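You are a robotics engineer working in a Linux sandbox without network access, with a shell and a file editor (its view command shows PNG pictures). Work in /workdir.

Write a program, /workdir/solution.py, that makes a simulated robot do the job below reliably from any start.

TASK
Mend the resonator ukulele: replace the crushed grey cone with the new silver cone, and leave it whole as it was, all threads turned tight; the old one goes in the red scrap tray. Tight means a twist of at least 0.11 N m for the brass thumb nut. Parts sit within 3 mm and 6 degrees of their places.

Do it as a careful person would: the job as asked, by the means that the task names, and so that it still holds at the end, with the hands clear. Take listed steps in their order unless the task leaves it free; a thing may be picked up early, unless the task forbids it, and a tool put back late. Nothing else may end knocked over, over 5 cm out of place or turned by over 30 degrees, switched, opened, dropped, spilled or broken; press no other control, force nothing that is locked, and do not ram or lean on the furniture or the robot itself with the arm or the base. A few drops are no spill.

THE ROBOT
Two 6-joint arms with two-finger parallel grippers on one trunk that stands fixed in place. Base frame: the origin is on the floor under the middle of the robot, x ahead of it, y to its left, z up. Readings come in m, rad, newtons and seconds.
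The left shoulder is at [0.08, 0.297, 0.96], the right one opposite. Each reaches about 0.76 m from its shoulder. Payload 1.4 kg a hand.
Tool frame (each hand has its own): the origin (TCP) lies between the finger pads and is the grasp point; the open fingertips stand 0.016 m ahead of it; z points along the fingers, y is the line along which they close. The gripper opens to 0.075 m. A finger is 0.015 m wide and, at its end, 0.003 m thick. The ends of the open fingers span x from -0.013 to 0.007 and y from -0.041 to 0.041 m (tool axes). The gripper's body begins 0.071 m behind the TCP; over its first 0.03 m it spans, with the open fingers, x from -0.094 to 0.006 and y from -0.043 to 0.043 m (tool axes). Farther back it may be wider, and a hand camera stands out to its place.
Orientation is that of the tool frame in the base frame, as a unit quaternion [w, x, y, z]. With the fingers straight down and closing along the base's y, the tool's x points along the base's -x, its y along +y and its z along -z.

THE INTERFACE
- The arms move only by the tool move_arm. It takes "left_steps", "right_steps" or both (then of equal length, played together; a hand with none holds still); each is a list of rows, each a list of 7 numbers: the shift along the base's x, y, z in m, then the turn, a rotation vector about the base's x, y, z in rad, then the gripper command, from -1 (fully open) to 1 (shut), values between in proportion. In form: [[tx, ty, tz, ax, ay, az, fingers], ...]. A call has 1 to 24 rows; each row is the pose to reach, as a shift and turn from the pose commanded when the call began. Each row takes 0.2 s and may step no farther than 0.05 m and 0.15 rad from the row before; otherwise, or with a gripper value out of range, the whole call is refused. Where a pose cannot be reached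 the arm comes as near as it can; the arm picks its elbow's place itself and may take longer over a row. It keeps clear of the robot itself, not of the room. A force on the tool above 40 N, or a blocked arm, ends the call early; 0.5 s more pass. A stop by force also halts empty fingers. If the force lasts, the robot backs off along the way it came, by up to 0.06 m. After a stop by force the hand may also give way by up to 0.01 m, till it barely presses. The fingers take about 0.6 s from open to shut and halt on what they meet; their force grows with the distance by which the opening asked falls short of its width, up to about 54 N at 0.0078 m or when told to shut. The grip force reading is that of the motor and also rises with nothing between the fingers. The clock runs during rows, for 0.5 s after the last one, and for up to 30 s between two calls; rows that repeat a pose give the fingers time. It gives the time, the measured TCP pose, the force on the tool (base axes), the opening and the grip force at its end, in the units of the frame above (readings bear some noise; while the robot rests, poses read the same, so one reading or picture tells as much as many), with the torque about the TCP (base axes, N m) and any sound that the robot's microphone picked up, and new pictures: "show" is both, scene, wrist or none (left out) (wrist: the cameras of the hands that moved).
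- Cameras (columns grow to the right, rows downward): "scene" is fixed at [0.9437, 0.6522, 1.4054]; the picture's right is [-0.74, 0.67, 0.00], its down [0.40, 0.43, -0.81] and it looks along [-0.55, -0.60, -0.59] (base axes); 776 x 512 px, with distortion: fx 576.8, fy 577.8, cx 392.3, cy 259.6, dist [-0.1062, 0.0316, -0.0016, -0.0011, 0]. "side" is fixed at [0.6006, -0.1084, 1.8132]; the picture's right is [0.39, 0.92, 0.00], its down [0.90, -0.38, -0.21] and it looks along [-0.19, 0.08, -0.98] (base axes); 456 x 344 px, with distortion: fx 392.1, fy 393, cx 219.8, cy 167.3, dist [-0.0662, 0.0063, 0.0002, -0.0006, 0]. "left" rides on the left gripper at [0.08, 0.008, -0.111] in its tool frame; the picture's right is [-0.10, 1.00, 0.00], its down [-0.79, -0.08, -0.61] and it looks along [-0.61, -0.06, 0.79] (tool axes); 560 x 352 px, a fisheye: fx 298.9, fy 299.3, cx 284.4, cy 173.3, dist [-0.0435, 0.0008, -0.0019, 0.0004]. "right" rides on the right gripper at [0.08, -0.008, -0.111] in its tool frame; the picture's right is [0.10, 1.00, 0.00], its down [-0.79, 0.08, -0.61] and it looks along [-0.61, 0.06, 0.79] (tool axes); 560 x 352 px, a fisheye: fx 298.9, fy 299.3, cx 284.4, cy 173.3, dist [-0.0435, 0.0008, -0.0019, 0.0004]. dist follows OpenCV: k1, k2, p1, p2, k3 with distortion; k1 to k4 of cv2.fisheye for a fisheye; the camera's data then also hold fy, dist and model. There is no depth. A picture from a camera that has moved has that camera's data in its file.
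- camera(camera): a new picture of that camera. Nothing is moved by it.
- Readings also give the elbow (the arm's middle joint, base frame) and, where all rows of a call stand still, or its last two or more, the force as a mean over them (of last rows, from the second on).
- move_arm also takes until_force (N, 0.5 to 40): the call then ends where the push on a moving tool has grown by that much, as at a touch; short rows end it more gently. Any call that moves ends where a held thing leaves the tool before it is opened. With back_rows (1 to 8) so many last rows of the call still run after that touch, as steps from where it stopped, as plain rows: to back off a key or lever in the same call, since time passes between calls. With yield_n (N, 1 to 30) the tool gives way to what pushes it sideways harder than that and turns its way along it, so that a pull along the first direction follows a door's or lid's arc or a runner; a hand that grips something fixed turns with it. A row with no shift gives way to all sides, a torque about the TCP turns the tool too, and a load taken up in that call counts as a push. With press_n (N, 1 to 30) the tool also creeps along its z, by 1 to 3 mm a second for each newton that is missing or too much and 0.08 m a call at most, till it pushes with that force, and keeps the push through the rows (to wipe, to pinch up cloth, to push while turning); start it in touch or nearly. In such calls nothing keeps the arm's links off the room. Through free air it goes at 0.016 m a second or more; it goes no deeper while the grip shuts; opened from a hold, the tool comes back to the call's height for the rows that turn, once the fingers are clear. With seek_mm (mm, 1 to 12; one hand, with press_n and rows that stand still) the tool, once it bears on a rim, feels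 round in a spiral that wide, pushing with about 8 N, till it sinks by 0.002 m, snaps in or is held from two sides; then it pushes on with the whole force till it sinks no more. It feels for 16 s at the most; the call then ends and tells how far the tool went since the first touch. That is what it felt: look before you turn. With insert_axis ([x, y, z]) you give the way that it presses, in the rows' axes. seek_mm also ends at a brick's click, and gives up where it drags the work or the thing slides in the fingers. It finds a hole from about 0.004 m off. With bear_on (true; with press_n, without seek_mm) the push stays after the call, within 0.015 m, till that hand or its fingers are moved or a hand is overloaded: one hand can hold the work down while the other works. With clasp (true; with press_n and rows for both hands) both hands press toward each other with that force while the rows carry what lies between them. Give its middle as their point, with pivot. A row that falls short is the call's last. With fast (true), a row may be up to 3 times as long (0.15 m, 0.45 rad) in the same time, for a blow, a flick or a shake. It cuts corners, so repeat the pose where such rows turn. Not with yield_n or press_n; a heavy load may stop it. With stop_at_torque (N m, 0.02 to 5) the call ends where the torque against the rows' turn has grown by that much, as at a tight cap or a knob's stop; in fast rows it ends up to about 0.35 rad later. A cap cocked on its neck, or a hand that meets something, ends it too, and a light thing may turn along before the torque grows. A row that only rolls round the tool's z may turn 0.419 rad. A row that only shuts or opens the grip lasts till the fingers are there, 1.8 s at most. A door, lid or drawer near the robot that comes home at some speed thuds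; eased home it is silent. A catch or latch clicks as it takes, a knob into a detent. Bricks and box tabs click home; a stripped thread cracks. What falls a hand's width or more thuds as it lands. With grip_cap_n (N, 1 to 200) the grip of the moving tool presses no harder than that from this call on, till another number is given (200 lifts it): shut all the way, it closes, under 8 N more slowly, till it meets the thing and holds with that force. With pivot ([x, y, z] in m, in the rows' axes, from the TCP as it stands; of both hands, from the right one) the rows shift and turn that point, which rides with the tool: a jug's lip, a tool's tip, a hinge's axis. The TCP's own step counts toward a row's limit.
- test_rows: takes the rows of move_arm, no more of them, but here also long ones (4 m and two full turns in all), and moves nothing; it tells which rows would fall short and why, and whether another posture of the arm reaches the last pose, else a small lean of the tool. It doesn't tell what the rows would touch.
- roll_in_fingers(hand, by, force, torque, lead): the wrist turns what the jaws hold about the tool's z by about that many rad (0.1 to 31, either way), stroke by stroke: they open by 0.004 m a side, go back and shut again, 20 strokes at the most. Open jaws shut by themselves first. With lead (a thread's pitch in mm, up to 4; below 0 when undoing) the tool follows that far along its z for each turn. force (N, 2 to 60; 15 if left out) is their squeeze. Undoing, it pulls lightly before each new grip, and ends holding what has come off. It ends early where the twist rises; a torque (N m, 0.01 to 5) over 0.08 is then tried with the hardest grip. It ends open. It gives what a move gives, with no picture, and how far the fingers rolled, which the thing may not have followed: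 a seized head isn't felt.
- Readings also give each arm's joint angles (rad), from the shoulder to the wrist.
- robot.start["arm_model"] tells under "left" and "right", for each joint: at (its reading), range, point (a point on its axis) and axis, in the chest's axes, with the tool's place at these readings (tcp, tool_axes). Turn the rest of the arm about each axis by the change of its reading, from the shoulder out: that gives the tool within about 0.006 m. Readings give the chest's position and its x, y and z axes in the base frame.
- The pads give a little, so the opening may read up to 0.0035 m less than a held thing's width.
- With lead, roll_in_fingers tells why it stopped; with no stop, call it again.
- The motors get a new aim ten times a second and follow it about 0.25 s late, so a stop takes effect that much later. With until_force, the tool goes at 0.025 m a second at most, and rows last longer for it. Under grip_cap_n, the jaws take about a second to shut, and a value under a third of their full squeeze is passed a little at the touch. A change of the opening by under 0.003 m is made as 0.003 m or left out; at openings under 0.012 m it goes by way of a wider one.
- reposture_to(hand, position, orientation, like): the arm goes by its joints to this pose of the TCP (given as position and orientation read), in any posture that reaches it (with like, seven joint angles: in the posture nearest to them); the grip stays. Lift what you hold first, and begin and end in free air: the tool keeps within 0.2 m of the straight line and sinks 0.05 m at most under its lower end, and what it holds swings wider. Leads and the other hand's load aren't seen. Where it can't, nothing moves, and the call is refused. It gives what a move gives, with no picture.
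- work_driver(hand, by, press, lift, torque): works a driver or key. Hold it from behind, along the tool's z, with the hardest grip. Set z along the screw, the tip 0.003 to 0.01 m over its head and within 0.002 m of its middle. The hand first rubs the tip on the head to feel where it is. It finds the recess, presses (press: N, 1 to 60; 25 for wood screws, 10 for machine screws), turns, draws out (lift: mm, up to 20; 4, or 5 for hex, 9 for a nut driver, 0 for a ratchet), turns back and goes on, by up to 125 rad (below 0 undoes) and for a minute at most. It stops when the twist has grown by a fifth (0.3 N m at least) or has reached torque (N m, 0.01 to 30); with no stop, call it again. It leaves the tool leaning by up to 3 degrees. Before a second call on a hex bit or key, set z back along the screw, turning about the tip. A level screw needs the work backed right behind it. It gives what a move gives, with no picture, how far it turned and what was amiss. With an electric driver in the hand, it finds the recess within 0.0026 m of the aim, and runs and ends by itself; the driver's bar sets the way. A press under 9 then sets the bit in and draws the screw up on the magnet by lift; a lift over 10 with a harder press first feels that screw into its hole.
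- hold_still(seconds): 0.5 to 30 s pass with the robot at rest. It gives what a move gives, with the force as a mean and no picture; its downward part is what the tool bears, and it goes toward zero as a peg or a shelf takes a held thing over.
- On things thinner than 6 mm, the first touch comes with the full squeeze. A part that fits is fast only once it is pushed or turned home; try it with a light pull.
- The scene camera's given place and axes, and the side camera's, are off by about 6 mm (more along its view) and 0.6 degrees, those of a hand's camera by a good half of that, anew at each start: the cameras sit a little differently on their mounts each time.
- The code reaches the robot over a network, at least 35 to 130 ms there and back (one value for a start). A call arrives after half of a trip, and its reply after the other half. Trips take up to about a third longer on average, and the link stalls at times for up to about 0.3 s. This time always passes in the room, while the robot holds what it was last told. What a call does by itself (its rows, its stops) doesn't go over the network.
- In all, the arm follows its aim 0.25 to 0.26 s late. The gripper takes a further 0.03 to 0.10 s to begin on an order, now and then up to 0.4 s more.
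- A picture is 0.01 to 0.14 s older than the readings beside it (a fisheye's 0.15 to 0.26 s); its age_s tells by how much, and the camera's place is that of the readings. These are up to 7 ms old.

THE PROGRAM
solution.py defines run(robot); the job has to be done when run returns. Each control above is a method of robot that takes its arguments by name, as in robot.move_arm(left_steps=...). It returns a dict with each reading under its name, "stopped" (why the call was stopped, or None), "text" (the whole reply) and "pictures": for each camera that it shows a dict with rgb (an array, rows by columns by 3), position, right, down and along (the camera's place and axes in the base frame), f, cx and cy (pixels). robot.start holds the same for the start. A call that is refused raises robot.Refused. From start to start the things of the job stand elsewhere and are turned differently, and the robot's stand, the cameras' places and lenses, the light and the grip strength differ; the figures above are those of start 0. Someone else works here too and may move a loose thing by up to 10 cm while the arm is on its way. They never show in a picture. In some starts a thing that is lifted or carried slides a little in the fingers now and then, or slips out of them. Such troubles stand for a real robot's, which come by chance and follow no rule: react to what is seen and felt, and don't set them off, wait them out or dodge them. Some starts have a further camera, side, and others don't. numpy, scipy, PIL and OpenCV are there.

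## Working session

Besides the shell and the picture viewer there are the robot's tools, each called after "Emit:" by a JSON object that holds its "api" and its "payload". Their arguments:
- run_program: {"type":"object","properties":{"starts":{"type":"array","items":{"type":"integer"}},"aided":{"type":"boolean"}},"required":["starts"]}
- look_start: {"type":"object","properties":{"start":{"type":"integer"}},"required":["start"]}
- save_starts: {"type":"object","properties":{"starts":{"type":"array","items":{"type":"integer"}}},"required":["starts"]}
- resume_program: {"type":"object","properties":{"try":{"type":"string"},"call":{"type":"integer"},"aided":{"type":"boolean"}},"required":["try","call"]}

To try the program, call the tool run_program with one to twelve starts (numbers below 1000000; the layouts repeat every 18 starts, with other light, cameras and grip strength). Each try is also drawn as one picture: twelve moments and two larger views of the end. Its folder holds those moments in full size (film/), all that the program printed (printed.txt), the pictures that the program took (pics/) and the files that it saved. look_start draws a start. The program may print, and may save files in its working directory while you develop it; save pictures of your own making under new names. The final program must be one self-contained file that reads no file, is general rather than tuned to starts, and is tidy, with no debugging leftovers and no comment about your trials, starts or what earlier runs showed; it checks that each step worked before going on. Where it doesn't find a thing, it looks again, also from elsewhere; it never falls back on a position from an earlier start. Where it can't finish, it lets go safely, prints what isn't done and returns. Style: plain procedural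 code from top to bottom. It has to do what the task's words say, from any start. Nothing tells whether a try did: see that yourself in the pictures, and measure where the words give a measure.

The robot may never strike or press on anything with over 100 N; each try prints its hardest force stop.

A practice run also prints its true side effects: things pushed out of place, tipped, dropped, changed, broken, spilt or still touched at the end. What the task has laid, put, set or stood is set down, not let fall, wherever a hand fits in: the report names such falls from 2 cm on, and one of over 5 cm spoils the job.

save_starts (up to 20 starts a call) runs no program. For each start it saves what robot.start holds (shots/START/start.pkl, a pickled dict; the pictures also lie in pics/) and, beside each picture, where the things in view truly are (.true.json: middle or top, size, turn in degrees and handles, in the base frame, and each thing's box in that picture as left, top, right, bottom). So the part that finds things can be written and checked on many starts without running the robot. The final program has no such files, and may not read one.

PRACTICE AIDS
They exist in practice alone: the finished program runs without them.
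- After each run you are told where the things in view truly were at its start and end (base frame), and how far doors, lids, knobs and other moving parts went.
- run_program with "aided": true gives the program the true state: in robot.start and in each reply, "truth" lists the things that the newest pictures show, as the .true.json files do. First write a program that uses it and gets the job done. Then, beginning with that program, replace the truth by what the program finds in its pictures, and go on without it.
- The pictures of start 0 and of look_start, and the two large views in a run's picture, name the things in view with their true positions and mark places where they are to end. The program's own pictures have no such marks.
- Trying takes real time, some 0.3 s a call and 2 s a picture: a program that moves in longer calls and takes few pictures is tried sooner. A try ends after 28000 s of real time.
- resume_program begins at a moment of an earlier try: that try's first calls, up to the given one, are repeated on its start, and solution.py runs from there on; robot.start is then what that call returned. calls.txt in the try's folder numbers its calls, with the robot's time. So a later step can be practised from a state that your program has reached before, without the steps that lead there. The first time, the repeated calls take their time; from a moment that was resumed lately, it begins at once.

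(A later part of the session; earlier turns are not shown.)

Emit:
{"api": "run_program", "payload": {"starts": [0,1,4,5,7,9,12,13,16]}}

```text
start 0: the program ran to its end; ended at 55 s after 22 calls; force stops 0; side effects: none; picture: runs/017_start0/film.png
truly, at the start (base frame, m): teal resonator ukulele body middle [0.509, 0.166, 0.774], turned -92.0 degrees; new silver cone middle [0.528, 0.403, 0.758], turned -91.0 degrees; round wooden bridge middle [0.51, 0.203, 0.813], turned -92.0 degrees; silver cover plate middle [0.51, 0.203, 0.813], turned -92.0 degrees; brass thumb nut middle [0.513, 0.288, 0.805], turned -92.0 degrees; brass thumb nut middle [0.573, 0.146, 0.805], turned -92.0 degrees; brass thumb nut middle [0.443, 0.151, 0.805], turned -92.0 degrees; crushed grey cone middle [0.51, 0.203, 0.792], turned -92.0 degrees; scrap top [0.479, -0.241, 0.744], turned -90.0 degrees; red scrap tray middle [0.479, -0.241, 0.754], turned -90.0 degrees
truly, at the end (base frame, m): teal resonator ukulele body middle [0.509, 0.166, 0.774], turned -92.0 degrees; new silver cone middle [0.528, 0.403, 0.758], turned -91.0 degrees; round wooden bridge middle [0.51, 0.203, 0.813], turned -92.0 degrees; silver cover plate middle [0.51, 0.203, 0.813], turned -92.0 degrees; brass thumb nut middle [0.513, 0.288, 0.805], turned -92.0 degrees; brass thumb nut middle [0.573, 0.146, 0.805], turned -92.0 degrees; brass thumb nut middle [0.443, 0.151, 0.805], turned -92.0 degrees; crushed grey cone middle [0.51, 0.203, 0.792], turned -92.0 degrees; scrap top [0.479, -0.241, 0.744], turned -90.0 degrees; polishing cloth middle [0.694, 0.48, 0.76], its own corners [[0.703, 0.44, 0.741], [0.768, 0.5, 0.741], [0.715, 0.421, 0.765], [0.572, 0.514, 0.741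]], 22% lying open; red scrap tray middle [0.479, -0.241, 0.754], turned -90.0 degrees; brass baseplate middle [0.65, -0.152, 0.747], turned -90.0 degrees; steel pole piece middle [0.634, -0.441, 0.759], turned -90.0 degrees; steel pole piece middle [0.634, -0.475, 0.759], turned -90.0 degrees; steel pole piece middle [0.634, -0.509, 0.759], turned -90.0 degrees; steel pole piece middle [0.634, -0.543, 0.759], turned -90.0 degrees
STEP 0 look over the table call 0 t 0 real 0
  #3 t6 mount 0.8 [ 1.3 -0.9 -3.6  0.2  0.  -0.1]
  #5 t6 likely body 0.49 [516. 199. 798.  -0.  -0. -92.]
  #5 t6 likely body 0.11 [498. -59. 798.   0.   0.  88.]
  #6 t12 calibrate 0.93 496 0.28 [512.6 197.3 798.   -0.   -0.  -91. ]
  #7 t16 calibrate 0.89 457 0.63 [515.7 196.5 798.   -0.   -0.  -92. ]
  #8 t20 calibrate 0.82 456 0.84 [511.5 197.3 798.   -0.   -0.  -92.2]
  #9 t23 calibrate 0.94 510 0.95 [511.5 196.6 798.   -0.   -0.  -92.5]
  #10 t26 calibrate 0.86 481 0.96 [510.9 196.3 798.   -0.   -0.  -92.9]
  #11 t30 calibrate 0.87 432 0.98 [511.  196.7 798.   -0.   -0.  -92.9]
  #20 t48 likely tray 0.89 [ 474. -245.  740.    0.    0.   -1.]
  #20 t48 likely tray 0.37 [ 465. -278.  740.    0.    0.    7.]
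  #20 t48 likely new cone 0.42 [525. 403. 740.   0.   0.   0.]
  #20 t48 likely new cone 0.27 [639. 514. 740.   0.   0.   0.]
  #21 t52 sight new cone 0 0.67 112 [ 4.5 -5.8  0.9  0.  -0.1  0. ]
  #21 t52 sight new cone 0.02 0.82 141 [ 5.5 -5.8 -0.4  0.1 -0.1  4. ]
  #22 t55 sight body 0 0.93 505 [-0.3  0.5  0.2  0.   0.1  0. ]
  #22 t55 grip left cover plate swing 10 tilt 50 [718. 268. 740.   0.   0.   0.]
END call 22 t 54.6 real 120

start 1: the program ran to its end; ended at 55 s after 34 calls; force stops 0; side effects: none; picture: runs/017_start1/film.png
truly, at the start (base frame, m): teal resonator ukulele body middle [0.485, 0.203, 0.774], turned -64.0 degrees; new silver cone middle [0.229, 0.313, 0.759], turned -42.0 degrees; round wooden bridge middle [0.468, 0.237, 0.813], turned -64.0 degrees; silver cover plate middle [0.468, 0.236, 0.813], turned -64.0 degrees; brass thumb nut middle [0.431, 0.313, 0.805], turned -64.0 degrees; brass thumb nut middle [0.55, 0.216, 0.805], turned -64.0 degrees; brass thumb nut middle [0.433, 0.159, 0.805], turned -64.0 degrees; crushed grey cone middle [0.468, 0.236, 0.792], turned -64.0 degrees; scrap top [0.603, -0.118, 0.744], turned -41.0 degrees; polishing cloth middle [0.293, 0.477, 0.76], its own corners [[0.328, 0.454, 0.741], [0.331, 0.543, 0.741], [0.35, 0.45, 0.765], [0.182, 0.414, 0.741]], 22% lying open; wax tin middle [0.458, 0.589, 0.76], turned -45.0 degrees; white spray cap middle [0.398, 0.649, 0.759], turned -45.0 degrees; red scrap tray middle [0.603, -0.118, 0.754], turned -41.0 degrees; lemon oil middle [0.521, 0.645, 0.778], turned -45.0 degrees; black tone knob middle [0.117, 0.643, 0.756], turned -45.0 degrees; knurled cap nut middle [0.163, 0.686, 0.754], turned -45.0 degrees
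truly, at the end (base frame, m): teal resonator ukulele body middle [0.485, 0.203, 0.774], turned -64.0 degrees; new silver cone middle [0.229, 0.313, 0.759], turned -42.0 degrees; round wooden bridge middle [0.468, 0.237, 0.813], turned -64.0 degrees; silver cover plate middle [0.468, 0.236, 0.813], turned -64.0 degrees; brass thumb nut middle [0.431, 0.313, 0.805], turned -64.0 degrees; brass thumb nut middle [0.55, 0.216, 0.805], turned -64.0 degrees; brass thumb nut middle [0.433, 0.159, 0.805], turned -64.0 degrees; crushed grey cone middle [0.468, 0.236, 0.792], turned -64.0 degrees; scrap top [0.603, -0.118, 0.744], turned -41.0 degrees; polishing cloth middle [0.293, 0.477, 0.76], its own corners [[0.328, 0.454, 0.741], [0.331, 0.543, 0.741], [0.35, 0.45, 0.765], [0.182, 0.414, 0.741]], 22% lying open; wax tin middle [0.458, 0.589, 0.76], turned -45.0 degrees; brass baseplate middle [0.709, -0.002, 0.747], turned -45.0 degrees; wound coil middle [0.762, 0.065, 0.746], turned -45.0 degrees; ukulele neck leaflet middle [0.763, 0.477, 0.873], turned -45.0 degrees; wound coil middle [0.803, 0.106, 0.746], turned -45.0 degrees; red scrap tray middle [0.603, -0.118, 0.754], turned -41.0 degrees
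tures': {}}
  #27 t54 REPLY None ['every row is in reach']
60 0 {'stopped': None, 'text': 'every row is in reach', 'every row is in reach': '', 'pictures': {}}
  #28 t54 REPLY None ['every row is in reach']
60 10 {'stopped': None, 'text': 'every row is in reach', 'every row is in reach': '', 'pictures': {}}
  #29 t54 REPLY None ['every row is in reach']
75 0 {'stopped': None, 'text': 'every row is in reach', 'every row is in reach': '', 'pictures': {}}
  #30 t54 REPLY None ['every row is in reach']
75 10 {'stopped': None, 'text': 'every row is in reach', 'every row is in reach': '', 'pictures': {}}
  #31 t54 REPLY None ['every row is in reach']
90 0 {'stopped': None, 'text': 'every row is in reach', 'every row is in reach': '', 'pictures': {}}
  #32 t54 REPLY None ['every row is in reach']
90 10 {'stopped': None, 'text': 'every row is in reach', 'every row is in reach': '', 'pictures': {}}
  #33 t54 REPLY None ["left hand would fall short: row 1 (row 1: the arm would meet the robot's body; short by 0.013 m and 0.087 rad; no clear posture reaches the last pose from here; it does with the tool turned by [-0.14, 0.506, 0.0] rad about the base axes)"]
105 0 {'stopped': None, 'text': "left hand would fall short: row 1 (row 1: the arm would meet the robot's body; short by 0.013 m and 0.087 rad; no clear posture reaches the last pose from here; it does with the tool turned by [-0.14, 0.506, 0.0] rad about the base axes)", 'left hand would fall short': "row 1 (row 1: the arm would meet the robot's body; short by 0.013 m and 0.087 rad; no clear posture reaches the last pose from here; it does with the tool turned by [-0.14, 0.506, 0.0] rad about the base axes)", 'pictures': {}}
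  #34 t54 REPLY None ["left hand would fall short: row 1 (row 1: the arm would meet the robot's body; short by 0.011 m and 0.087 rad; no clear posture reaches the last pose from here; it does with the tool turned by [-0.07, 0.244, 0.052] rad about the base axes)"]
105 10 {'stopped': None, 'text': "left hand would fall short: row 1 (row 1: the arm would meet the robot's body; short by 0.011 m and 0.087 rad; no clear posture reaches the last pose from here; it does with the tool turned by [-0.07, 0.244, 0.052] rad about the base axes)", 'left hand would fall short': "row 1 (row 1: the arm would meet the robot's body; short by 0.011 m and 0.087 rad; no clear posture reaches the last pose from here; it does with the tool turned by [-0.07, 0.244, 0.052] rad about the base axes)", 'pictures': {}}

start 4: the program ran to its end; ended at 55 s after 22 calls; force stops 0; side effects: none; picture: runs/017_start4/film.png
truly, at the start (base frame, m): teal resonator ukulele body middle [0.451, 0.112, 0.774], turned -98.0 degrees; new silver cone middle [0.49, 0.363, 0.759], turned -90.0 degrees; round wooden bridge middle [0.456, 0.149, 0.813], turned -98.0 degrees; silver cover plate middle [0.456, 0.149, 0.813], turned -98.0 degrees; brass thumb nut middle [0.468, 0.234, 0.805], turned -98.0 degrees; brass thumb nut middle [0.513, 0.086, 0.805], turned -98.0 degrees; brass thumb nut middle [0.384, 0.104, 0.805], turned -98.0 degrees; crushed grey cone middle [0.456, 0.149, 0.792], turned -98.0 degrees; scrap top [0.424, -0.226, 0.744], turned -80.0 degrees; red scrap tray middle [0.424, -0.226, 0.754], turned -80.0 degrees; brass baseplate middle [0.6, -0.202, 0.747], turned -90.0 degrees
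truly, at the end (base frame, m): teal resonator ukulele body middle [0.451, 0.112, 0.774], turned -98.0 degrees; new silver cone middle [0.49, 0.363, 0.759], turned -90.0 degrees; round wooden bridge middle [0.456, 0.149, 0.813], turned -98.0 degrees; silver cover plate middle [0.456, 0.149, 0.813], turned -98.0 degrees; brass thumb nut middle [0.468, 0.234, 0.805], turned -98.0 degrees; brass thumb nut middle [0.513, 0.086, 0.805], turned -98.0 degrees; brass thumb nut middle [0.384, 0.104, 0.805], turned -98.0 degrees; crushed grey cone middle [0.456, 0.149, 0.792], turned -98.0 degrees; scrap top [0.424, -0.226, 0.744], turned -80.0 degrees; red scrap tray middle [0.424, -0.226, 0.754], turned -80.0 degrees; polishing cloth middle [0.644, 0.43, 0.76], its own corners [[0.653, 0.39, 0.741], [0.718, 0.45, 0.741], [0.665, 0.371, 0.765], [0.522, 0.464, 0.741]], 22% lying open; steel pole piece middle [0.584, -0.491, 0.759], turned -90.0 degrees; steel pole piece middle [0.584, -0.525, 0.759], turned -90.0 degrees; steel pole piece middle [0.584, -0.559, 0.759], turned -90.0 degrees; steel pole piece middle [0.584, -0.593, 0.759], turned -90.0 degrees; pole block middle [0.602, -0.542, 0.747], turned -90.0 degrees
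STEP 0 look over the table call 0 t 0 real 0
  #3 t6 mount 1.0 [ 3.5  3.6  1.6 -0.   0.1  0.2]
  #5 t6 likely body 0.48 [456. 157. 798.  -0.  -0. -96.]
  #5 t6 likely body 0.11 [360.  76. 798.   0.   0.  -8.]
  #6 t12 calibrate 0.95 522 0.26 [448.4 147.7 798.   -0.   -0.  -99.7]
  #7 t17 calibrate 0.88 446 0.56 [446.4 147.9 798.   -0.   -0.  -97.9]
  #8 t20 calibrate 0.82 446 0.53 [444.5 148.6 798.   -0.   -0.  -97.8]
  #9 t23 calibrate 0.94 489 0.61 [444.6 148.4 798.   -0.   -0.  -97.9]
  #10 t26 calibrate 0.9 496 0.64 [445.4 148.1 798.   -0.   -0.  -98.2]
  #11 t29 calibrate 0.91 432 0.73 [445.2 148.5 798.   -0.   -0.  -98.2]
  #20 t48 likely tray 0.89 [ 432. -224.  740.    0.    0.   11.]
  #20 t48 likely tray 0.34 [579. 202. 740.   0.   0.  -1.]
  #20 t48 likely new cone 0.42 [498. 370. 740.   0.   0.   0.]
  #20 t48 likely new cone 0.23 [672. 421. 740.   0.   0.   0.]
  #21 t53 sight new cone 0 0.09 14 [ 1.1  0.9  0.8  0.  -0.   0. ]
  #21 t53 sight new cone 0.02 0.74 99 [-19.2  -6.1   0.9   0.3  -0.5  -0. ]
  #22 t55 sight body 0 0.94 488 [ 0.1  0.2  0.6 -0.  -0.   0. ]
  #22 t55 grip left cover plate swing 13 tilt 30 [638. 244. 740.   0.   0.   0.]
END call 22 t 55.1 real 121

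start 5: the program ran to its end; ended at 57 s after 22 calls; force stops 0; side effects: none; picture: runs/017_start5/film.png
truly, at the start (base frame, m): teal resonator ukulele body middle [0.48, 0.099, 0.774], turned -120.0 degrees; new silver cone middle [0.49, 0.363, 0.759], turned -90.0 degrees; round wooden bridge middle [0.499, 0.131, 0.813], turned -120.0 degrees; silver cover plate middle [0.499, 0.131, 0.813], turned -120.0 degrees; brass thumb nut middle [0.541, 0.205, 0.805], turned -120.0 degrees; brass thumb nut middle [0.527, 0.051, 0.805], turned -120.0 degrees; brass thumb nut middle [0.415, 0.117, 0.805], turned -120.0 degrees; crushed grey cone middle [0.499, 0.131, 0.792], turned -120.0 degrees; scrap top [0.44, -0.285, 0.744], turned -87.0 degrees; red scrap tray middle [0.44, -0.285, 0.754], turned -87.0 degrees; polishing cloth middle [0.644, 0.43, 0.76], its own corners [[0.653, 0.39, 0.741], [0.718, 0.45, 0.741], [0.666, 0.371, 0.765], [0.522, 0.464, 0.741]], 22% lying open; brass baseplate middle [0.6, -0.202, 0.747], turned -90.0 degrees
truly, at the end (base frame, m): teal resonator ukulele body middle [0.48, 0.099, 0.774], turned -120.0 degrees; new silver cone middle [0.49, 0.363, 0.759], turned -90.0 degrees; round wooden bridge middle [0.499, 0.131, 0.813], turned -120.0 degrees; silver cover plate middle [0.499, 0.131, 0.813], turned -120.0 degrees; brass thumb nut middle [0.541, 0.205, 0.805], turned -120.0 degrees; brass thumb nut middle [0.527, 0.051, 0.805], turned -120.0 degrees; brass thumb nut middle [0.415, 0.117, 0.805], turned -120.0 degrees; crushed grey cone middle [0.499, 0.131, 0.792], turned -120.0 degrees; scrap top [0.44, -0.285, 0.744], turned -87.0 degrees; red scrap tray middle [0.44, -0.285, 0.754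], turned -87.0 degrees; polishing cloth middle [0.644, 0.43, 0.76], its own corners [[0.653, 0.39, 0.741], [0.718, 0.45, 0.741], [0.666, 0.371, 0.765], [0.522, 0.464, 0.741]], 22% lying open; steel pole piece middle [0.584, -0.491, 0.759], turned -90.0 degrees; steel pole piece middle [0.584, -0.525, 0.759], turned -90.0 degrees; brass baseplate middle [0.6, -0.202, 0.747], turned -90.0 degrees; steel pole piece middle [0.584, -0.559, 0.759], turned -90.0 degrees; steel pole piece middle [0.584, -0.593, 0.759], turned -90.0 degrees
STEP 0 look over the table call 0 t 0 real 0
  #3 t6 mount 0.99 [-2.1  0.6  0.2 -0.3  0.1  0.2]
  #5 t6 likely body 0.51 [ 492.  139.  798.   -0.   -0. -120.]
  #5 t6 likely body 0.11 [543. 133. 798.   0.   0. -88.]
  #6 t12 calibrate 0.94 519 0.24 [ 494.   133.7  798.    -0.    -0.  -117.4]
  #7 t17 calibrate 0.94 483 0.52 [ 491.5  133.8  798.    -0.    -0.  -119.3]
  #8 t20 calibrate 0.88 472 0.52 [ 490.5  134.2  798.    -0.    -0.  -119.6]
  #9 t23 calibrate 0.96 500 0.85 [ 490.7  133.8  798.    -0.    -0.  -119.8]
  #10 t26 calibrate 0.83 432 1.02 [ 489.7  133.8  798.    -0.    -0.  -120.4]
  #11 t30 calibrate 0.88 437 1.23 [ 489.4  134.3  798.    -0.    -0.  -120.3]
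  #20 t49 likely tray 0.9 [ 444. -284.  740.    0.    0.    3.]
  #20 t49 likely tray 0.59 [ 432. -254.  740.    0.    0.    3.]
  #20 t49 likely new cone 0.49 [480. 370. 740.   0.   0.   0.]
  #20 t49 likely new cone 0.18 [372. 238. 740.   0.   0.   0.]
  #21 t54 sight new cone 0 0.75 114 [-0.4 -1.8  0.   0.7 -0.2 -0. ]
  #22 t56 sight body 0 0.96 506 [-0.1  0.  -0.  -0.2 -0.1  0.1]
  #22 t56 grip left cover plate swing -9 tilt 35 [654. 252. 740.   0.   0.   0.]
END call 22 t 56.4 real 120

start 7: the program ran to its end; ended at 54 s after 22 calls; force stops 0; side effects: none; picture: runs/017_start7/film.png
truly, at the start (base frame, m): teal resonator ukulele body middle [0.556, 0.111, 0.774], turned -89.0 degrees; new silver cone middle [0.463, 0.346, 0.758], turned -93.0 degrees; round wooden bridge middle [0.556, 0.149, 0.813], turned -89.0 degrees; silver cover plate middle [0.556, 0.149, 0.813], turned -89.0 degrees; brass thumb nut middle [0.555, 0.234, 0.805], turned -89.0 degrees; brass thumb nut middle [0.621, 0.095, 0.805], turned -89.0 degrees; brass thumb nut middle [0.491, 0.094, 0.805], turned -89.0 degrees; crushed grey cone middle [0.556, 0.149, 0.792], turned -89.0 degrees; scrap top [0.416, -0.256, 0.744], turned -97.0 degrees; red scrap tray middle [0.416, -0.256, 0.754], turned -97.0 degrees; brass baseplate middle [0.6, -0.202, 0.747], turned -90.0 degrees
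truly, at the end (base frame, m): teal resonator ukulele body middle [0.556, 0.111, 0.774], turned -89.0 degrees; new silver cone middle [0.463, 0.346, 0.758], turned -93.0 degrees; round wooden bridge middle [0.556, 0.149, 0.813], turned -89.0 degrees; silver cover plate middle [0.556, 0.149, 0.813], turned -89.0 degrees; brass thumb nut middle [0.555, 0.234, 0.805], turned -89.0 degrees; brass thumb nut middle [0.621, 0.095, 0.805], turned -89.0 degrees; brass thumb nut middle [0.491, 0.094, 0.805], turned -89.0 degrees; crushed grey cone middle [0.556, 0.149, 0.792], turned -89.0 degrees; scrap top [0.416, -0.256, 0.744], turned -97.0 degrees; polishing cloth middle [0.644, 0.43, 0.76], its own corners [[0.653, 0.39, 0.741], [0.718, 0.45, 0.741], [0.665, 0.371, 0.765], [0.522, 0.464, 0.741]], 22% lying open; red scrap tray middle [0.416, -0.256, 0.754], turned -97.0 degrees; steel pole piece middle [0.584, -0.491, 0.759], turned -90.0 degrees; steel pole piece middle [0.584, -0.525, 0.759], turned -90.0 degrees; brass baseplate middle [0.6, -0.202, 0.747], turned -90.0 degrees; steel pole piece middle [0.584, -0.559, 0.759], turned -90.0 degrees; steel pole piece middle [0.584, -0.593, 0.759], turned -90.0 degrees
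STEP 0 look over the table call 0 t 0 real 0
  #3 t7 mount 0.97 [ 2.6 -1.2 -5.2  0.3  0.1  0.4]
  #5 t7 likely body 0.44 [558. 148. 798.   0.   0. -88.]
  #5 t7 likely body 0.13 [513. 145. 798.   0.   0. -64.]
  #6 t13 calibrate 0.94 518 0.21 [556.3 154.2 798.   -0.   -0.  -91.5]
  #7 t16 calibrate 0.86 464 0.54 [556.6 156.9 798.    0.    0.  -87.7]
  #8 t19 calibrate 0.81 444 0.6 [555.6 157.4 798.    0.    0.  -87.7]
  #9 t22 calibrate 0.92 498 0.72 [554.8 156.8 798.    0.    0.  -87.9]
  #10 t25 calibrate 0.89 498 0.76 [555.2 156.5 798.    0.    0.  -88.1]
  #11 t28 calibrate 0.9 457 0.89 [555.7 156.3 798.    0.    0.  -88.2]
  #20 t46 likely tray 0.87 [ 420. -260.  740.    0.    0.   -5.]
  #20 t46 likely tray 0.51 [ 456. -269.  740.    0.    0.   -9.]
  #20 t46 likely new cone 0.48 [465. 340. 740.   0.   0.   0.]
  #20 t46 likely new cone 0.33 [660. 430. 740.   0.   0.   0.]
  #21 t51 sight new cone 0 0.1 16 [-1.5  4.9 -0.4  0.1  0.  -0. ]
  #21 t51 sight new cone 0.02 0.84 128 [-6.  13.2 -0.6  0.3 -0.3 -0. ]
  #22 t54 sight body 0 0.91 495 [-0.1 -0.1 -0.1  0.   0.1  0.1]
  #22 t54 grip left cover plate swing 18 tilt 15 [390.   0. 740.   0.   0.   0.]
END call 22 t 53.5 real 98

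start 9: the program ran to its end; ended at 56 s after 22 calls; force stops 0; side effects: none; picture: runs/017_start9/film.png
truly, at the start (base frame, m): teal resonator ukulele body middle [0.482, 0.104, 0.774], turned -54.0 degrees; new silver cone middle [0.423, 0.374, 0.758], turned -82.0 degrees; round wooden bridge middle [0.46, 0.134, 0.813], turned -54.0 degrees; silver cover plate middle [0.46, 0.134, 0.813], turned -54.0 degrees; brass thumb nut middle [0.41, 0.203, 0.805], turned -54.0 degrees; brass thumb nut middle [0.545, 0.129, 0.805], turned -54.0 degrees; brass thumb nut middle [0.44, 0.052, 0.805], turned -54.0 degrees; crushed grey cone middle [0.46, 0.134, 0.792], turned -54.0 degrees; scrap top [0.423, -0.211, 0.744], turned -90.0 degrees; red scrap tray middle [0.423, -0.211, 0.754], turned -90.0 degrees; brass baseplate middle [0.6, -0.202, 0.747], turned -90.0 degrees
truly, at the end (base frame, m): teal resonator ukulele body middle [0.482, 0.104, 0.774], turned -54.0 degrees; new silver cone middle [0.423, 0.374, 0.758], turned -82.0 degrees; round wooden bridge middle [0.46, 0.134, 0.813], turned -54.0 degrees; silver cover plate middle [0.46, 0.134, 0.813], turned -54.0 degrees; brass thumb nut middle [0.41, 0.203, 0.805], turned -54.0 degrees; brass thumb nut middle [0.545, 0.129, 0.805], turned -54.0 degrees; brass thumb nut middle [0.44, 0.052, 0.805], turned -54.0 degrees; crushed grey cone middle [0.46, 0.134, 0.792], turned -54.0 degrees; scrap top [0.423, -0.211, 0.744], turned -90.0 degrees; red scrap tray middle [0.423, -0.211, 0.754], turned -90.0 degrees; polishing cloth middle [0.644, 0.43, 0.76], its own corners [[0.653, 0.39, 0.741], [0.718, 0.45, 0.741], [0.665, 0.371, 0.765], [0.522, 0.464, 0.741]], 22% lying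 open; steel pole piece middle [0.584, -0.491, 0.759], turned -90.0 degrees; steel pole piece middle [0.584, -0.525, 0.759], turned -90.0 degrees; steel pole piece middle [0.584, -0.559, 0.759], turned -90.0 degrees; brass baseplate middle [0.6, -0.202, 0.747], turned -90.0 degrees; steel pole piece middle [0.584, -0.593, 0.759], turned -90.0 degrees
STEP 0 look over the table call 0 t 0 real 0
  #3 t7 mount 0.99 [ 3.6 -0.9  7.4  0.   0.1  0.2]
  #5 t7 likely body 0.48 [468. 136. 798.   0.   0. -52.]
  #5 t7 likely body 0.16 [441. 115. 798.   0.   0. -44.]
  #6 t12 calibrate 0.94 467 0.13 [459.7 136.  798.    0.    0.  -53.6]
  #7 t17 calibrate 0.94 495 0.47 [458.1 136.2 798.    0.    0.  -53.1]
  #8 t20 calibrate 0.77 421 0.5 [456.  137.1 798.    0.    0.  -52.9]
  #9 t23 calibrate 0.92 460 0.93 [455.9 136.6 798.    0.    0.  -53.1]
  #10 t26 calibrate 0.89 478 1.01 [454.6 136.7 798.    0.    0.  -53.7]
  #11 t30 calibrate 0.94 470 1.08 [454.7 137.3 798.    0.    0.  -53.5]
  #20 t49 likely tray 0.9 [ 432. -212.  740.    0.    0.   -1.]
  #20 t49 likely tray 0.44 [ 420. -179.  740.    0.    0.   -1.]
  #20 t49 likely new cone 0.45 [417. 379. 740.   0.   0.   0.]
  #20 t49 likely new cone 0.32 [666. 412. 740.   0.   0.   0.]
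  #21 t53 sight new cone 0 0.81 120 [-2.4 -0.  -1.   0.6 -0.   0. ]
  #22 t56 sight body 0 0.92 460 [ 0.1  0.3 -0.  -0.1  0.   0. ]
  #22 t56 grip left cover plate swing 59 tilt 30 [630. 252. 740.   0.   0.   0.]
END call 22 t 55.8 real 117

start 12: the program ran to its end; ended at 58 s after 34 calls; force stops 0; side effects: none; picture: runs/017_start12/film.png
truly, at the start (base frame, m): teal resonator ukulele body middle [0.451, 0.112, 0.774], turned -55.0 degrees; new silver cone middle [0.238, 0.243, 0.759], turned -45.0 degrees; round wooden bridge middle [0.429, 0.143, 0.813], turned -55.0 degrees; silver cover plate middle [0.429, 0.143, 0.813], turned -55.0 degrees; brass thumb nut middle [0.38, 0.212, 0.805], turned -55.0 degrees; brass thumb nut middle [0.514, 0.135, 0.805], turned -55.0 degrees; brass thumb nut middle [0.408, 0.06, 0.805], turned -55.0 degrees; crushed grey cone middle [0.429, 0.143, 0.792], turned -55.0 degrees; scrap top [0.593, -0.19, 0.744], turned -60.0 degrees; polishing cloth middle [0.293, 0.406, 0.76], its own corners [[0.328, 0.383, 0.741], [0.331, 0.473, 0.741], [0.35, 0.379, 0.765], [0.182, 0.344, 0.741]], 22% lying open; red scrap tray middle [0.593, -0.19, 0.754], turned -60.0 degrees
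truly, at the end (base frame, m): teal resonator ukulele body middle [0.451, 0.112, 0.774], turned -55.0 degrees; new silver cone middle [0.238, 0.243, 0.759], turned -45.0 degrees; round wooden bridge middle [0.429, 0.143, 0.813], turned -55.0 degrees; silver cover plate middle [0.429, 0.143, 0.813], turned -55.0 degrees; brass thumb nut middle [0.38, 0.212, 0.805], turned -55.0 degrees; brass thumb nut middle [0.514, 0.135, 0.805], turned -55.0 degrees; brass thumb nut middle [0.408, 0.06, 0.805], turned -55.0 degrees; crushed grey cone middle [0.429, 0.143, 0.792], turned -55.0 degrees; scrap top [0.593, -0.19, 0.744], turned -60.0 degrees; polishing cloth middle [0.293, 0.406, 0.76], its own corners [[0.328, 0.383, 0.741], [0.331, 0.473, 0.741], [0.35, 0.379, 0.765], [0.182, 0.344, 0.741]], 22% lying open; wax tin middle [0.458, 0.518, 0.76], turned -45.0 degrees; brass baseplate middle [0.709, -0.072, 0.747], turned -45.0 degrees; wound coil middle [0.762, -0.005, 0.746], turned -45.0 degrees; red scrap tray middle [0.593, -0.19, 0.754], turned -60.0 degrees; wound coil middle [0.803, 0.036, 0.746], turned -45.0 degrees; ukulele neck leaflet middle [0.763, 0.406, 0.873], turned -45.0 degrees
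: {}}
  #27 t56 REPLY None ['every row is in reach']
60 0 {'stopped': None, 'text': 'every row is in reach', 'every row is in reach': '', 'pictures': {}}
  #28 t56 REPLY None ['every row is in reach']
60 10 {'stopped': None, 'text': 'every row is in reach', 'every row is in reach': '', 'pictures': {}}
  #29 t56 REPLY None ['every row is in reach']
75 0 {'stopped': None, 'text': 'every row is in reach', 'every row is in reach': '', 'pictures': {}}
  #30 t56 REPLY None ['every row is in reach']
75 10 {'stopped': None, 'text': 'every row is in reach', 'every row is in reach': '', 'pictures': {}}
  #31 t56 REPLY None ['every row is in reach']
90 0 {'stopped': None, 'text': 'every row is in reach', 'every row is in reach': '', 'pictures': {}}
  #32 t56 REPLY None ['every row is in reach']
90 10 {'stopped': None, 'text': 'every row is in reach', 'every row is in reach': '', 'pictures': {}}
  #33 t56 REPLY None ["left hand would fall short: row 1 (row 1: the arm would meet the robot's body; short by 0.009 m and 0.087 rad; no clear posture reaches the last pose from here; it does with the tool turned by [-0.07, 0.262, -0.017] rad about the base axes)"]
105 0 {'stopped': None, 'text': "left hand would fall short: row 1 (row 1: the arm would meet the robot's body; short by 0.009 m and 0.087 rad; no clear posture reaches the last pose from here; it does with the tool turned by [-0.07, 0.262, -0.017] rad about the base axes)", 'left hand would fall short': "row 1 (row 1: the arm would meet the robot's body; short by 0.009 m and 0.087 rad; no clear posture reaches the last pose from here; it does with the tool turned by [-0.07, 0.262, -0.017] rad about the base axes)", 'pictures': {}}
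  #34 t56 REPLY None ["left hand would fall short: row 1 (row 1: the arm would meet the robot's body; short by 0.008 m and 0.07 rad; no clear posture reaches the last pose from here; it does with the tool turned by [-0.07, 0.244, 0.035] rad about the base axes)"]
105 10 {'stopped': None, 'text': "left hand would fall short: row 1 (row 1: the arm would meet the robot's body; short by 0.008 m and 0.07 rad; no clear posture reaches the last pose from here; it does with the tool turned by [-0.07, 0.244, 0.035] rad about the base axes)", 'left hand would fall short': "row 1 (row 1: the arm would meet the robot's body; short by 0.008 m and 0.07 rad; no clear posture reaches the last pose from here; it does with the tool turned by [-0.07, 0.244, 0.035] rad about the base axes)", 'pictures': {}}

start 13: the program ran to its end; ended at 89 s after 26 calls; force stops 0; side effects: none; picture: runs/017_start13/film.png
truly, at the start (base frame, m): teal resonator ukulele body middle [0.484, 0.053, 0.774], turned -54.0 degrees; new silver cone middle [0.324, 0.266, 0.758], turned -46.0 degrees; round wooden bridge middle [0.462, 0.083, 0.813], turned -54.0 degrees; silver cover plate middle [0.462, 0.083, 0.813], turned -54.0 degrees; brass thumb nut middle [0.413, 0.152, 0.805], turned -54.0 degrees; brass thumb nut middle [0.547, 0.077, 0.805], turned -54.0 degrees; brass thumb nut middle [0.441, 0.001, 0.805], turned -54.0 degrees; crushed grey cone middle [0.462, 0.083, 0.792], turned -54.0 degrees; scrap top [0.757, -0.21, 0.744], turned -35.0 degrees; polishing cloth middle [0.399, 0.441, 0.76], its own corners [[0.434, 0.419, 0.741], [0.437, 0.508, 0.741], [0.456, 0.414, 0.765], [0.289, 0.379, 0.741]], 22% lying open
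truly, at the end (base frame, m): teal resonator ukulele body middle [0.484, 0.053, 0.774], turned -54.0 degrees; new silver cone middle [0.324, 0.266, 0.758], turned -46.0 degrees; round wooden bridge middle [0.462, 0.083, 0.813], turned -54.0 degrees; silver cover plate middle [0.462, 0.083, 0.813], turned -54.0 degrees; brass thumb nut middle [0.413, 0.152, 0.805], turned -54.0 degrees; brass thumb nut middle [0.547, 0.077, 0.805], turned -54.0 degrees; brass thumb nut middle [0.441, 0.001, 0.805], turned -54.0 degrees; crushed grey cone middle [0.462, 0.083, 0.792], turned -54.0 degrees; scrap top [0.757, -0.21, 0.744], turned -35.0 degrees; polishing cloth middle [0.399, 0.441, 0.76], its own corners [[0.434, 0.419, 0.741], [0.437, 0.508, 0.741], [0.456, 0.414, 0.765], [0.289, 0.379, 0.741]], 22% lying open; brass baseplate middle [0.815, -0.037, 0.747], turned -45.0 degrees; wound coil middle [0.868, 0.03, 0.746], turned -45.0 degrees
STEP 0 look over the table call 0 t 0 real 0
  #3 t6 mount 0.95 [-1.5  0.4  1.4  0.1  0.1  0.3]
  #5 t6 likely body 0.52 [480.  82. 798.   0.   0. -52.]
  #5 t6 likely body 0.11 [417.  70. 798.   0.   0.  80.]
  #6 t13 calibrate 0.8 406 0.24 [457.2  83.9 798.    0.    0.  -43.3]
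  #7 t17 calibrate 0.75 409 0.43 [457.4  82.8 798.    0.    0.  -40.2]
  #8 t20 calibrate: no body 0.74 403
  #9 t31 calibrate 0.79 409 0.59 [456.6  82.5 798.    0.    0.  -40.5]
  #10 t34 calibrate 0.87 461 16.94 [455.6  82.9 798.    0.    0.  -40. ]
  #11 t46 calibrate 0.95 486 0.56 [455.5  84.1 798.    0.    0.  -54.1]
  #12 t50 calibrate 0.93 475 0.63 [456.1  84.1 798.    0.    0.  -54.1]
  #13 t55 calibrate 0.91 490 0.61 [456.   83.8 798.    0.    0.  -54.3]
  #14 t58 calibrate 0.78 419 0.64 [456.4  83.2 798.    0.    0.  -54.3]
  #15 t62 calibrate 0.92 464 0.76 [456.5  82.9 798.    0.    0.  -54.4]
  #24 t82 likely tray 0.88 [ 765. -215.  740.    0.    0.  -37.]
  #24 t82 likely tray 0.64 [ 795. -212.  740.    0.    0.  -33.]
  #24 t82 likely new cone 0.53 [330. 262. 740.   0.   0.   0.]
  #24 t82 likely new cone 0.32 [423. 448. 740.   0.   0.   0.]
  #25 t86 sight new cone 0 0.09 14 [-0.2 -0.2 -1.4  0.1  0.1 -0. ]
  #25 t86 sight new cone 0.02 0.72 100 [-15.1   3.6  -1.7   0.1  -0.1  -4. ]
  #26 t89 sight body 0 0.9 455 [ 0.1 -0.4 -0.4 -0.2 -0.   0. ]
  #26 t89 grip left cover plate swing 64 tilt 10 [514. 300. 740.   0.   0.   0.]
END call 26 t 88.8 real 168

start 16: the program ran to its end; ended at 54 s after 22 calls; force stops 0; side effects: none; picture: runs/017_start16/film.png
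truly, at the start (base frame, m): teal resonator ukulele body middle [0.527, 0.084, 0.774], turned -99.0 degrees; new silver cone middle [0.256, 0.408, 0.758], turned -109.0 degrees; round wooden bridge middle [0.533, 0.121, 0.813], turned -99.0 degrees; silver cover plate middle [0.533, 0.121, 0.813], turned -99.0 degrees; brass thumb nut middle [0.546, 0.205, 0.805], turned -99.0 degrees; brass thumb nut middle [0.589, 0.057, 0.805], turned -99.0 degrees; brass thumb nut middle [0.46, 0.077, 0.805], turned -99.0 degrees; crushed grey cone middle [0.533, 0.121, 0.792], turned -99.0 degrees; scrap top [0.301, -0.193, 0.744], turned -88.0 degrees; red scrap tray middle [0.301, -0.193, 0.754], turned -88.0 degrees; brass baseplate middle [0.45, -0.152, 0.747], turned -90.0 degrees; wound coil middle [0.535, -0.143, 0.746], turned -90.0 degrees; wound coil middle [0.593, -0.143, 0.746], turned -90.0 degrees; cream pickup cover middle [0.67, -0.148, 0.752], turned -90.0 degrees; steel pole piece middle [0.434, -0.441, 0.759], turned -90.0 degrees; steel pole piece middle [0.47, -0.441, 0.759], turned -90.0 degrees
truly, at the end (base frame, m): teal resonator ukulele body middle [0.527, 0.084, 0.774], turned -99.0 degrees; new silver cone middle [0.256, 0.408, 0.758], turned -109.0 degrees; round wooden bridge middle [0.533, 0.121, 0.813], turned -99.0 degrees; silver cover plate middle [0.533, 0.121, 0.813], turned -99.0 degrees; brass thumb nut middle [0.546, 0.205, 0.805], turned -99.0 degrees; brass thumb nut middle [0.589, 0.057, 0.805], turned -99.0 degrees; brass thumb nut middle [0.46, 0.077, 0.805], turned -99.0 degrees; crushed grey cone middle [0.533, 0.121, 0.792], turned -99.0 degrees; scrap top [0.301, -0.193, 0.744], turned -88.0 degrees; steel pole piece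 middle [0.434, -0.441, 0.759], turned -90.0 degrees; steel pole piece middle [0.434, -0.475, 0.759], turned -90.0 degrees; steel pole piece middle [0.434, -0.509, 0.759], turned -90.0 degrees; steel pole piece middle [0.434, -0.543, 0.759], turned -90.0 degrees; pole block middle [0.452, -0.493, 0.747], turned -90.0 degrees; steel pole piece middle [0.47, -0.441, 0.759], turned -90.0 degrees; steel pole piece middle [0.47, -0.475, 0.759], turned -90.0 degrees
STEP 0 look over the table call 0 t 0 real 0
  #3 t6 mount 0.87 [-1.7 -2.6 -8.1  0.  -0.1  0. ]
  #5 t6 likely body 0.48 [ 528.  115.  798.   -0.   -0. -100.]
  #6 t13 calibrate 0.93 518 0.39 [ 547.8  116.8  798.    -0.    -0.  -101.8]
  #7 t16 calibrate 0.84 446 0.55 [547.  120.7 798.   -0.   -0.  -98.1]
  #8 t18 calibrate 0.8 448 0.54 [547.1 120.8 798.   -0.   -0.  -97.9]
  #9 t21 calibrate 0.92 508 0.83 [546.3 120.4 798.   -0.   -0.  -98.3]
  #10 t24 calibrate 0.84 468 0.8 [545.3 120.  798.   -0.   -0.  -98.6]
  #11 t26 calibrate 0.88 454 0.84 [546.2 120.1 798.   -0.   -0.  -98.4]
  #20 t45 likely tray 0.91 [ 291. -203.  740.    0.    0.    3.]
  #20 t45 likely tray 0.66 [753. 493. 740.   0.   0.  -1.]
  #20 t45 likely new cone 0.52 [270. 400. 740.   0.   0.   0.]
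  #20 t45 likely new cone 0.31 [519. 502. 740.   0.   0.   0.]
  #21 t50 sight new cone 0 0.18 29 [-2.2  3.1 -0.9  0.   0.4 -0. ]
  #21 t50 sight new cone 0.02 0.79 128 [-6.4  8.1 -1.1  0.3  0.2  4. ]
  #22 t54 sight body 0 0.92 505 [ 0.1 -0.1  0.1 -0.  -0.   0. ]
  #22 t54 grip left cover plate swing 12 tilt 15 [446. 316. 740.   0.   0.   0.]
END call 22 t 53.7 real 120
```

```bash
cd /workdir && wc -l src/*.py && cat src/a_geom.py src/b_parts.py
```

```text
   91 src/a_geom.py
   93 src/b_parts.py
  133 src/c_vision.py
  126 src/d_arm.py
  121 src/e_move.py
  201 src/f_things.py
  148 src/g_room.py
  172 src/h_carry.py
  147 src/i_nuts.py
  137 src/y_run.py
   67 src/z_dev.py
 1436 total
from types import SimpleNamespace

import cv2
import numpy as np
from numpy.linalg import inv, norm
from scipy.ndimage import map_coordinates
from scipy.optimize import least_squares
from scipy.spatial.transform import Rotation

MM = 0.001
DEG = np.pi / 180
UP = np.array([0.0, 0.0, 1.0])


class Trouble(Exception):
    """A step could not be done."""


# ---------------------------------------------------------------- poses and cameras

def rigid(turn=np.eye(3), place=(0, 0, 0)):
    pose = np.eye(4)
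    pose[:3, :3], pose[:3, 3] = turn, place
    return pose


def rot(vector):
    return cv2.Rodrigues(np.array(vector, float))[0]


def rotvec(turn):
    return Rotation.from_matrix(turn).as_rotvec()


def twist(x):
    return rigid(rot(x[3:6]), x[:3])


def untwist(pose):
    return np.r_[pose[:3, 3], rotvec(pose[:3, :3])]


def level(x, y, z, yaw=0.0):
    return rigid(rot(UP * yaw), (x, y, z))


def raised(pose, height):
    return level(0, 0, height) @ pose


def apply(pose, points):
    return np.asarray(points, float) @ pose[:3, :3].T + pose[:3, 3]


def yaw_of(pose):
    return np.arctan2(pose[1, 0], pose[0, 0])


def slant_of(pose):
    return np.arccos(np.clip(pose[2, 2], -1, 1))


def wrap(angle):
    return (angle + np.pi) % (2 * np.pi) - np.pi


def squared_up(axes):
    u, _, v = np.linalg.svd(axes)
    return u @ v


def camera_pose(picture):
    return rigid(squared_up(np.c_[picture['right'], picture['down'], picture['along']]), picture['position'])


def project(view, points):
    """Pixels of points given in the world."""
    lens, k = view.lens, view.lens['dist']
    x, y, z = np.moveaxis((points - view.pose[:3, 3]) @ view.pose[:3, :3], -1, 0)
    if lens['model'] == 'fisheye':
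        r = np.hypot(x, y) + 1e-12
        t = np.minimum(np.arctan2(r, z), 1.6)
        s = t * np.polyval([k[3], k[2], k[1], k[0], 1], t * t) / r
        u, v = x * s, y * s
    else:
        x, y = x / np.maximum(z, MM), y / np.maximum(z, MM)
        r2 = np.minimum(x * x + y * y, 1.5)
        s = np.polyval([k[4], k[1], k[0], 1], r2)
        u = x * s + 2 * k[2] * x * y + k[3] * (r2 + 2 * x * x)
        v = y * s + 2 * k[3] * x * y + k[2] * (r2 + 2 * y * y)
    return np.stack([lens['f'] * u + lens['cx'], lens['fy'] * v + lens['cy']], -1)


# ---------------------------------------------------------------- the parts' shapes
# An outline is rows of: point, direction along it, colour layer, the sign of that layer's rise outward,
# and from where the edge shows (1: from outside only, -1: from inside only, 0: from everywhere).

LIGHT, GREEN, YELLOW, TEAL, BRASS = range(5)
TABLE = 0.740
DECK = TABLE + 58 * MM


def ring(x, y, z, radius, count, layer, sign, arc=(0, 360)):
    a = np.interp(np.arange(count) + 0.5, [0, count], arc) * DEG
    cos, sin, one = np.cos(a), np.sin(a), np.ones(count)
    return np.c_[(x + radius * cos) * MM, (y + radius * sin) * MM, z * MM * one, -sin, cos, 0 * one,
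                 layer * one, sign * one, 0 * one]


def stroke(start, end, count, layer, sign):
    start, step = np.array(start, float), np.subtract(end, start)
    points = start + step * ((np.arange(count) + 0.5) / count)[:, None]
    return np.c_[points * MM, np.tile([*(step / norm(step)), layer, sign, 0], (count, 1))]


def prism(top, depth):
    """The silhouette of an upright wall that reaches depth millimetres down from the outline top."""
    return np.vstack([top + [0, 0, 0, 0, 0, 0, 0, 0, -1], top + [0, 0, -depth * MM, 0, 0, 0, 0, 0, 1]])


def box(x, y, z, spacing, layer, sign):
    corners = np.array([(x, -y, z), (x, y, z), (-x, y, z), (-x, -y, z), (x, -y, z)])
    return np.vstack([stroke(a, b, max(2, int(norm(b - a) / spacing)), layer, sign)
                      for a, b in zip(corners, corners[1:])])


def plate_dots():
    dots = []
    for radius, height, phase, size in ((64, 4.3, 0, 3.6), (52, 7.0, 7.5, 2.8), (41, 9.5, 0, 2.1)):
        for angle in (np.arange(24) * 15 + phase) * DEG:
            x, y = radius * np.cos(angle), radius * np.sin(angle)
            if abs(x) > 12 or radius > 60:
                dots.append(ring(x, y, 0, size, 6, LIGHT, 1))
                dots[-1][:, 2] = height * MM - 0.225 * (norm(dots[-1][:, :2], axis=1) - radius * MM)
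    return np.vstack(dots)


def finger_outline(gap):
    """The fingers' edges as the hand's camera sees them, in the tool's frame."""
    edges = []
    for side in (1, -1):
        for start, end, count in (((-9.6, 0, 12), (-33.0, 1.0, -15), 14), ((6, 6.4, -4), (6, 3.3, 13), 8),
                                  ((6, 17.7, -35), (6, 7.7, -11), 12), ((2, 0, 16), (-4, 0, 16), 3),
                                  ((6, 1.7, 16), (6, 0.7, 16), 1)):
            ends = [(x, side * (gap / MM / 2 + y), z) for x, y, z in (start, end)]
            edges.append(stroke(*ends, count, LIGHT, side))
    return np.vstack(edges)


def finger_blocks(gap):
    """Convex blocks that hold the fingers and the front of the gripper, in the tool's frame."""
    tip = [(6, 0, 16), (6, 3, 16), (-6, 0, 16), (-6, 3, 16), (6, 0, -8), (6, 7, -8), (-27, 0, -8), (-27, 7, -8)]
    root = tip[4:] + [(6, 0, -55), (6, 26, -55), (-68, 0, -55), (-68, 26, -55)]
    blocks = [(np.array(block) * MM + [0, gap / 2, 0]) * [1, side, 1] for block in (tip, root) for side in (1, -1)]
    return blocks + [np.array([(x, y, z) for x in (6, -94) for y in (-60, 0, 60) for z in (-56, -100)]) * MM]


def mound(radius, top_radius, height):
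    """Two rings of points that enclose a round part."""
    return ring(0, 0, 0, radius, 24, 0, 0)[:, :3], ring(0, 0, height, top_radius, 24, 0, 0)[:, :3]


# The body's frame is on its deck, in the middle of the well, x toward the neck; the seated plate shares it.
STUDS = [(85 * np.cos(a * DEG), 85 * np.sin(a * DEG)) for a in (180, 50, -50)]
SOUND_HOLES = np.vstack([ring(130, y, 0.2, 11, 24, LIGHT, 1) for y in (38, -38)])
RIM = np.vstack([ring(0, 0, -1, 99.3, 48, TEAL, -1, (55, 305)), ring(102, 0, -1, 71.1, 12, TEAL, -1, (15, 95)),
                 ring(102, 0, -1, 71.1, 12, TEAL, -1, (-95, -15))])
SIDES = prism(RIM, 56)
OPEN_BODY = np.vstack([SOUND_HOLES, SIDES[:len(RIM)], ring(0, 0, 0, 76.6, 96, TEAL, 1)])
BODY_HULL = (np.vstack([RIM[:, :3] - UP * 57 * MM, [173 * MM, 0, -58 * MM]]), RIM[:, :3] + UP * 11 * MM)

# A loose part's frame is in the middle of its underside; the plate's strap and the bridge's saddle run along y.
PLATE = np.vstack([plate_dots(), ring(0, 0, 1.7, 94.3, 72, GREEN, 1), ring(0, 0, 11.4, 27.7, 24, LIGHT, 1),
                   stroke((10, -20, 28), (10, 20, 28), 12, LIGHT, -1),
                   stroke((-10, 20, 28), (-10, -20, 28), 12, LIGHT, -1),
                   *[ring(x, y, 1.7, 2.9, 10, LIGHT, 0) for x, y in STUDS]])
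COVERED_BODY = np.vstack([PLATE, SOUND_HOLES])
NUT = prism(ring(0, 0, 8.6, 7.9, 32, BRASS, -1), 8.2)
BRIDGE = np.vstack([prism(ring(0, 0, 7.7, 22, 48, LIGHT, 1), 7.4), box(1.9, 19, 16, 2, LIGHT, -1)])
HUB = ring(0, 0, 31, 11.8, 32, LIGHT, 0)
CONE = np.vstack([ring(0, 0, 0.5, 75.4, 96, GREEN, 1), ring(0, 0, 0.5, 70, 48, LIGHT, 0), HUB])
CRUSHED_CONE = np.vstack([ring(0, 0, 0.5, 75.4, 96, GREEN, 0), HUB])
TRAY = prism(box(97.5, 97.5, 28, 6, GREEN, 1), 27)
TRAY_HULL = tuple(box(99, 99, z, 6, 0, 0)[:, :3] for z in (0, 28))
```

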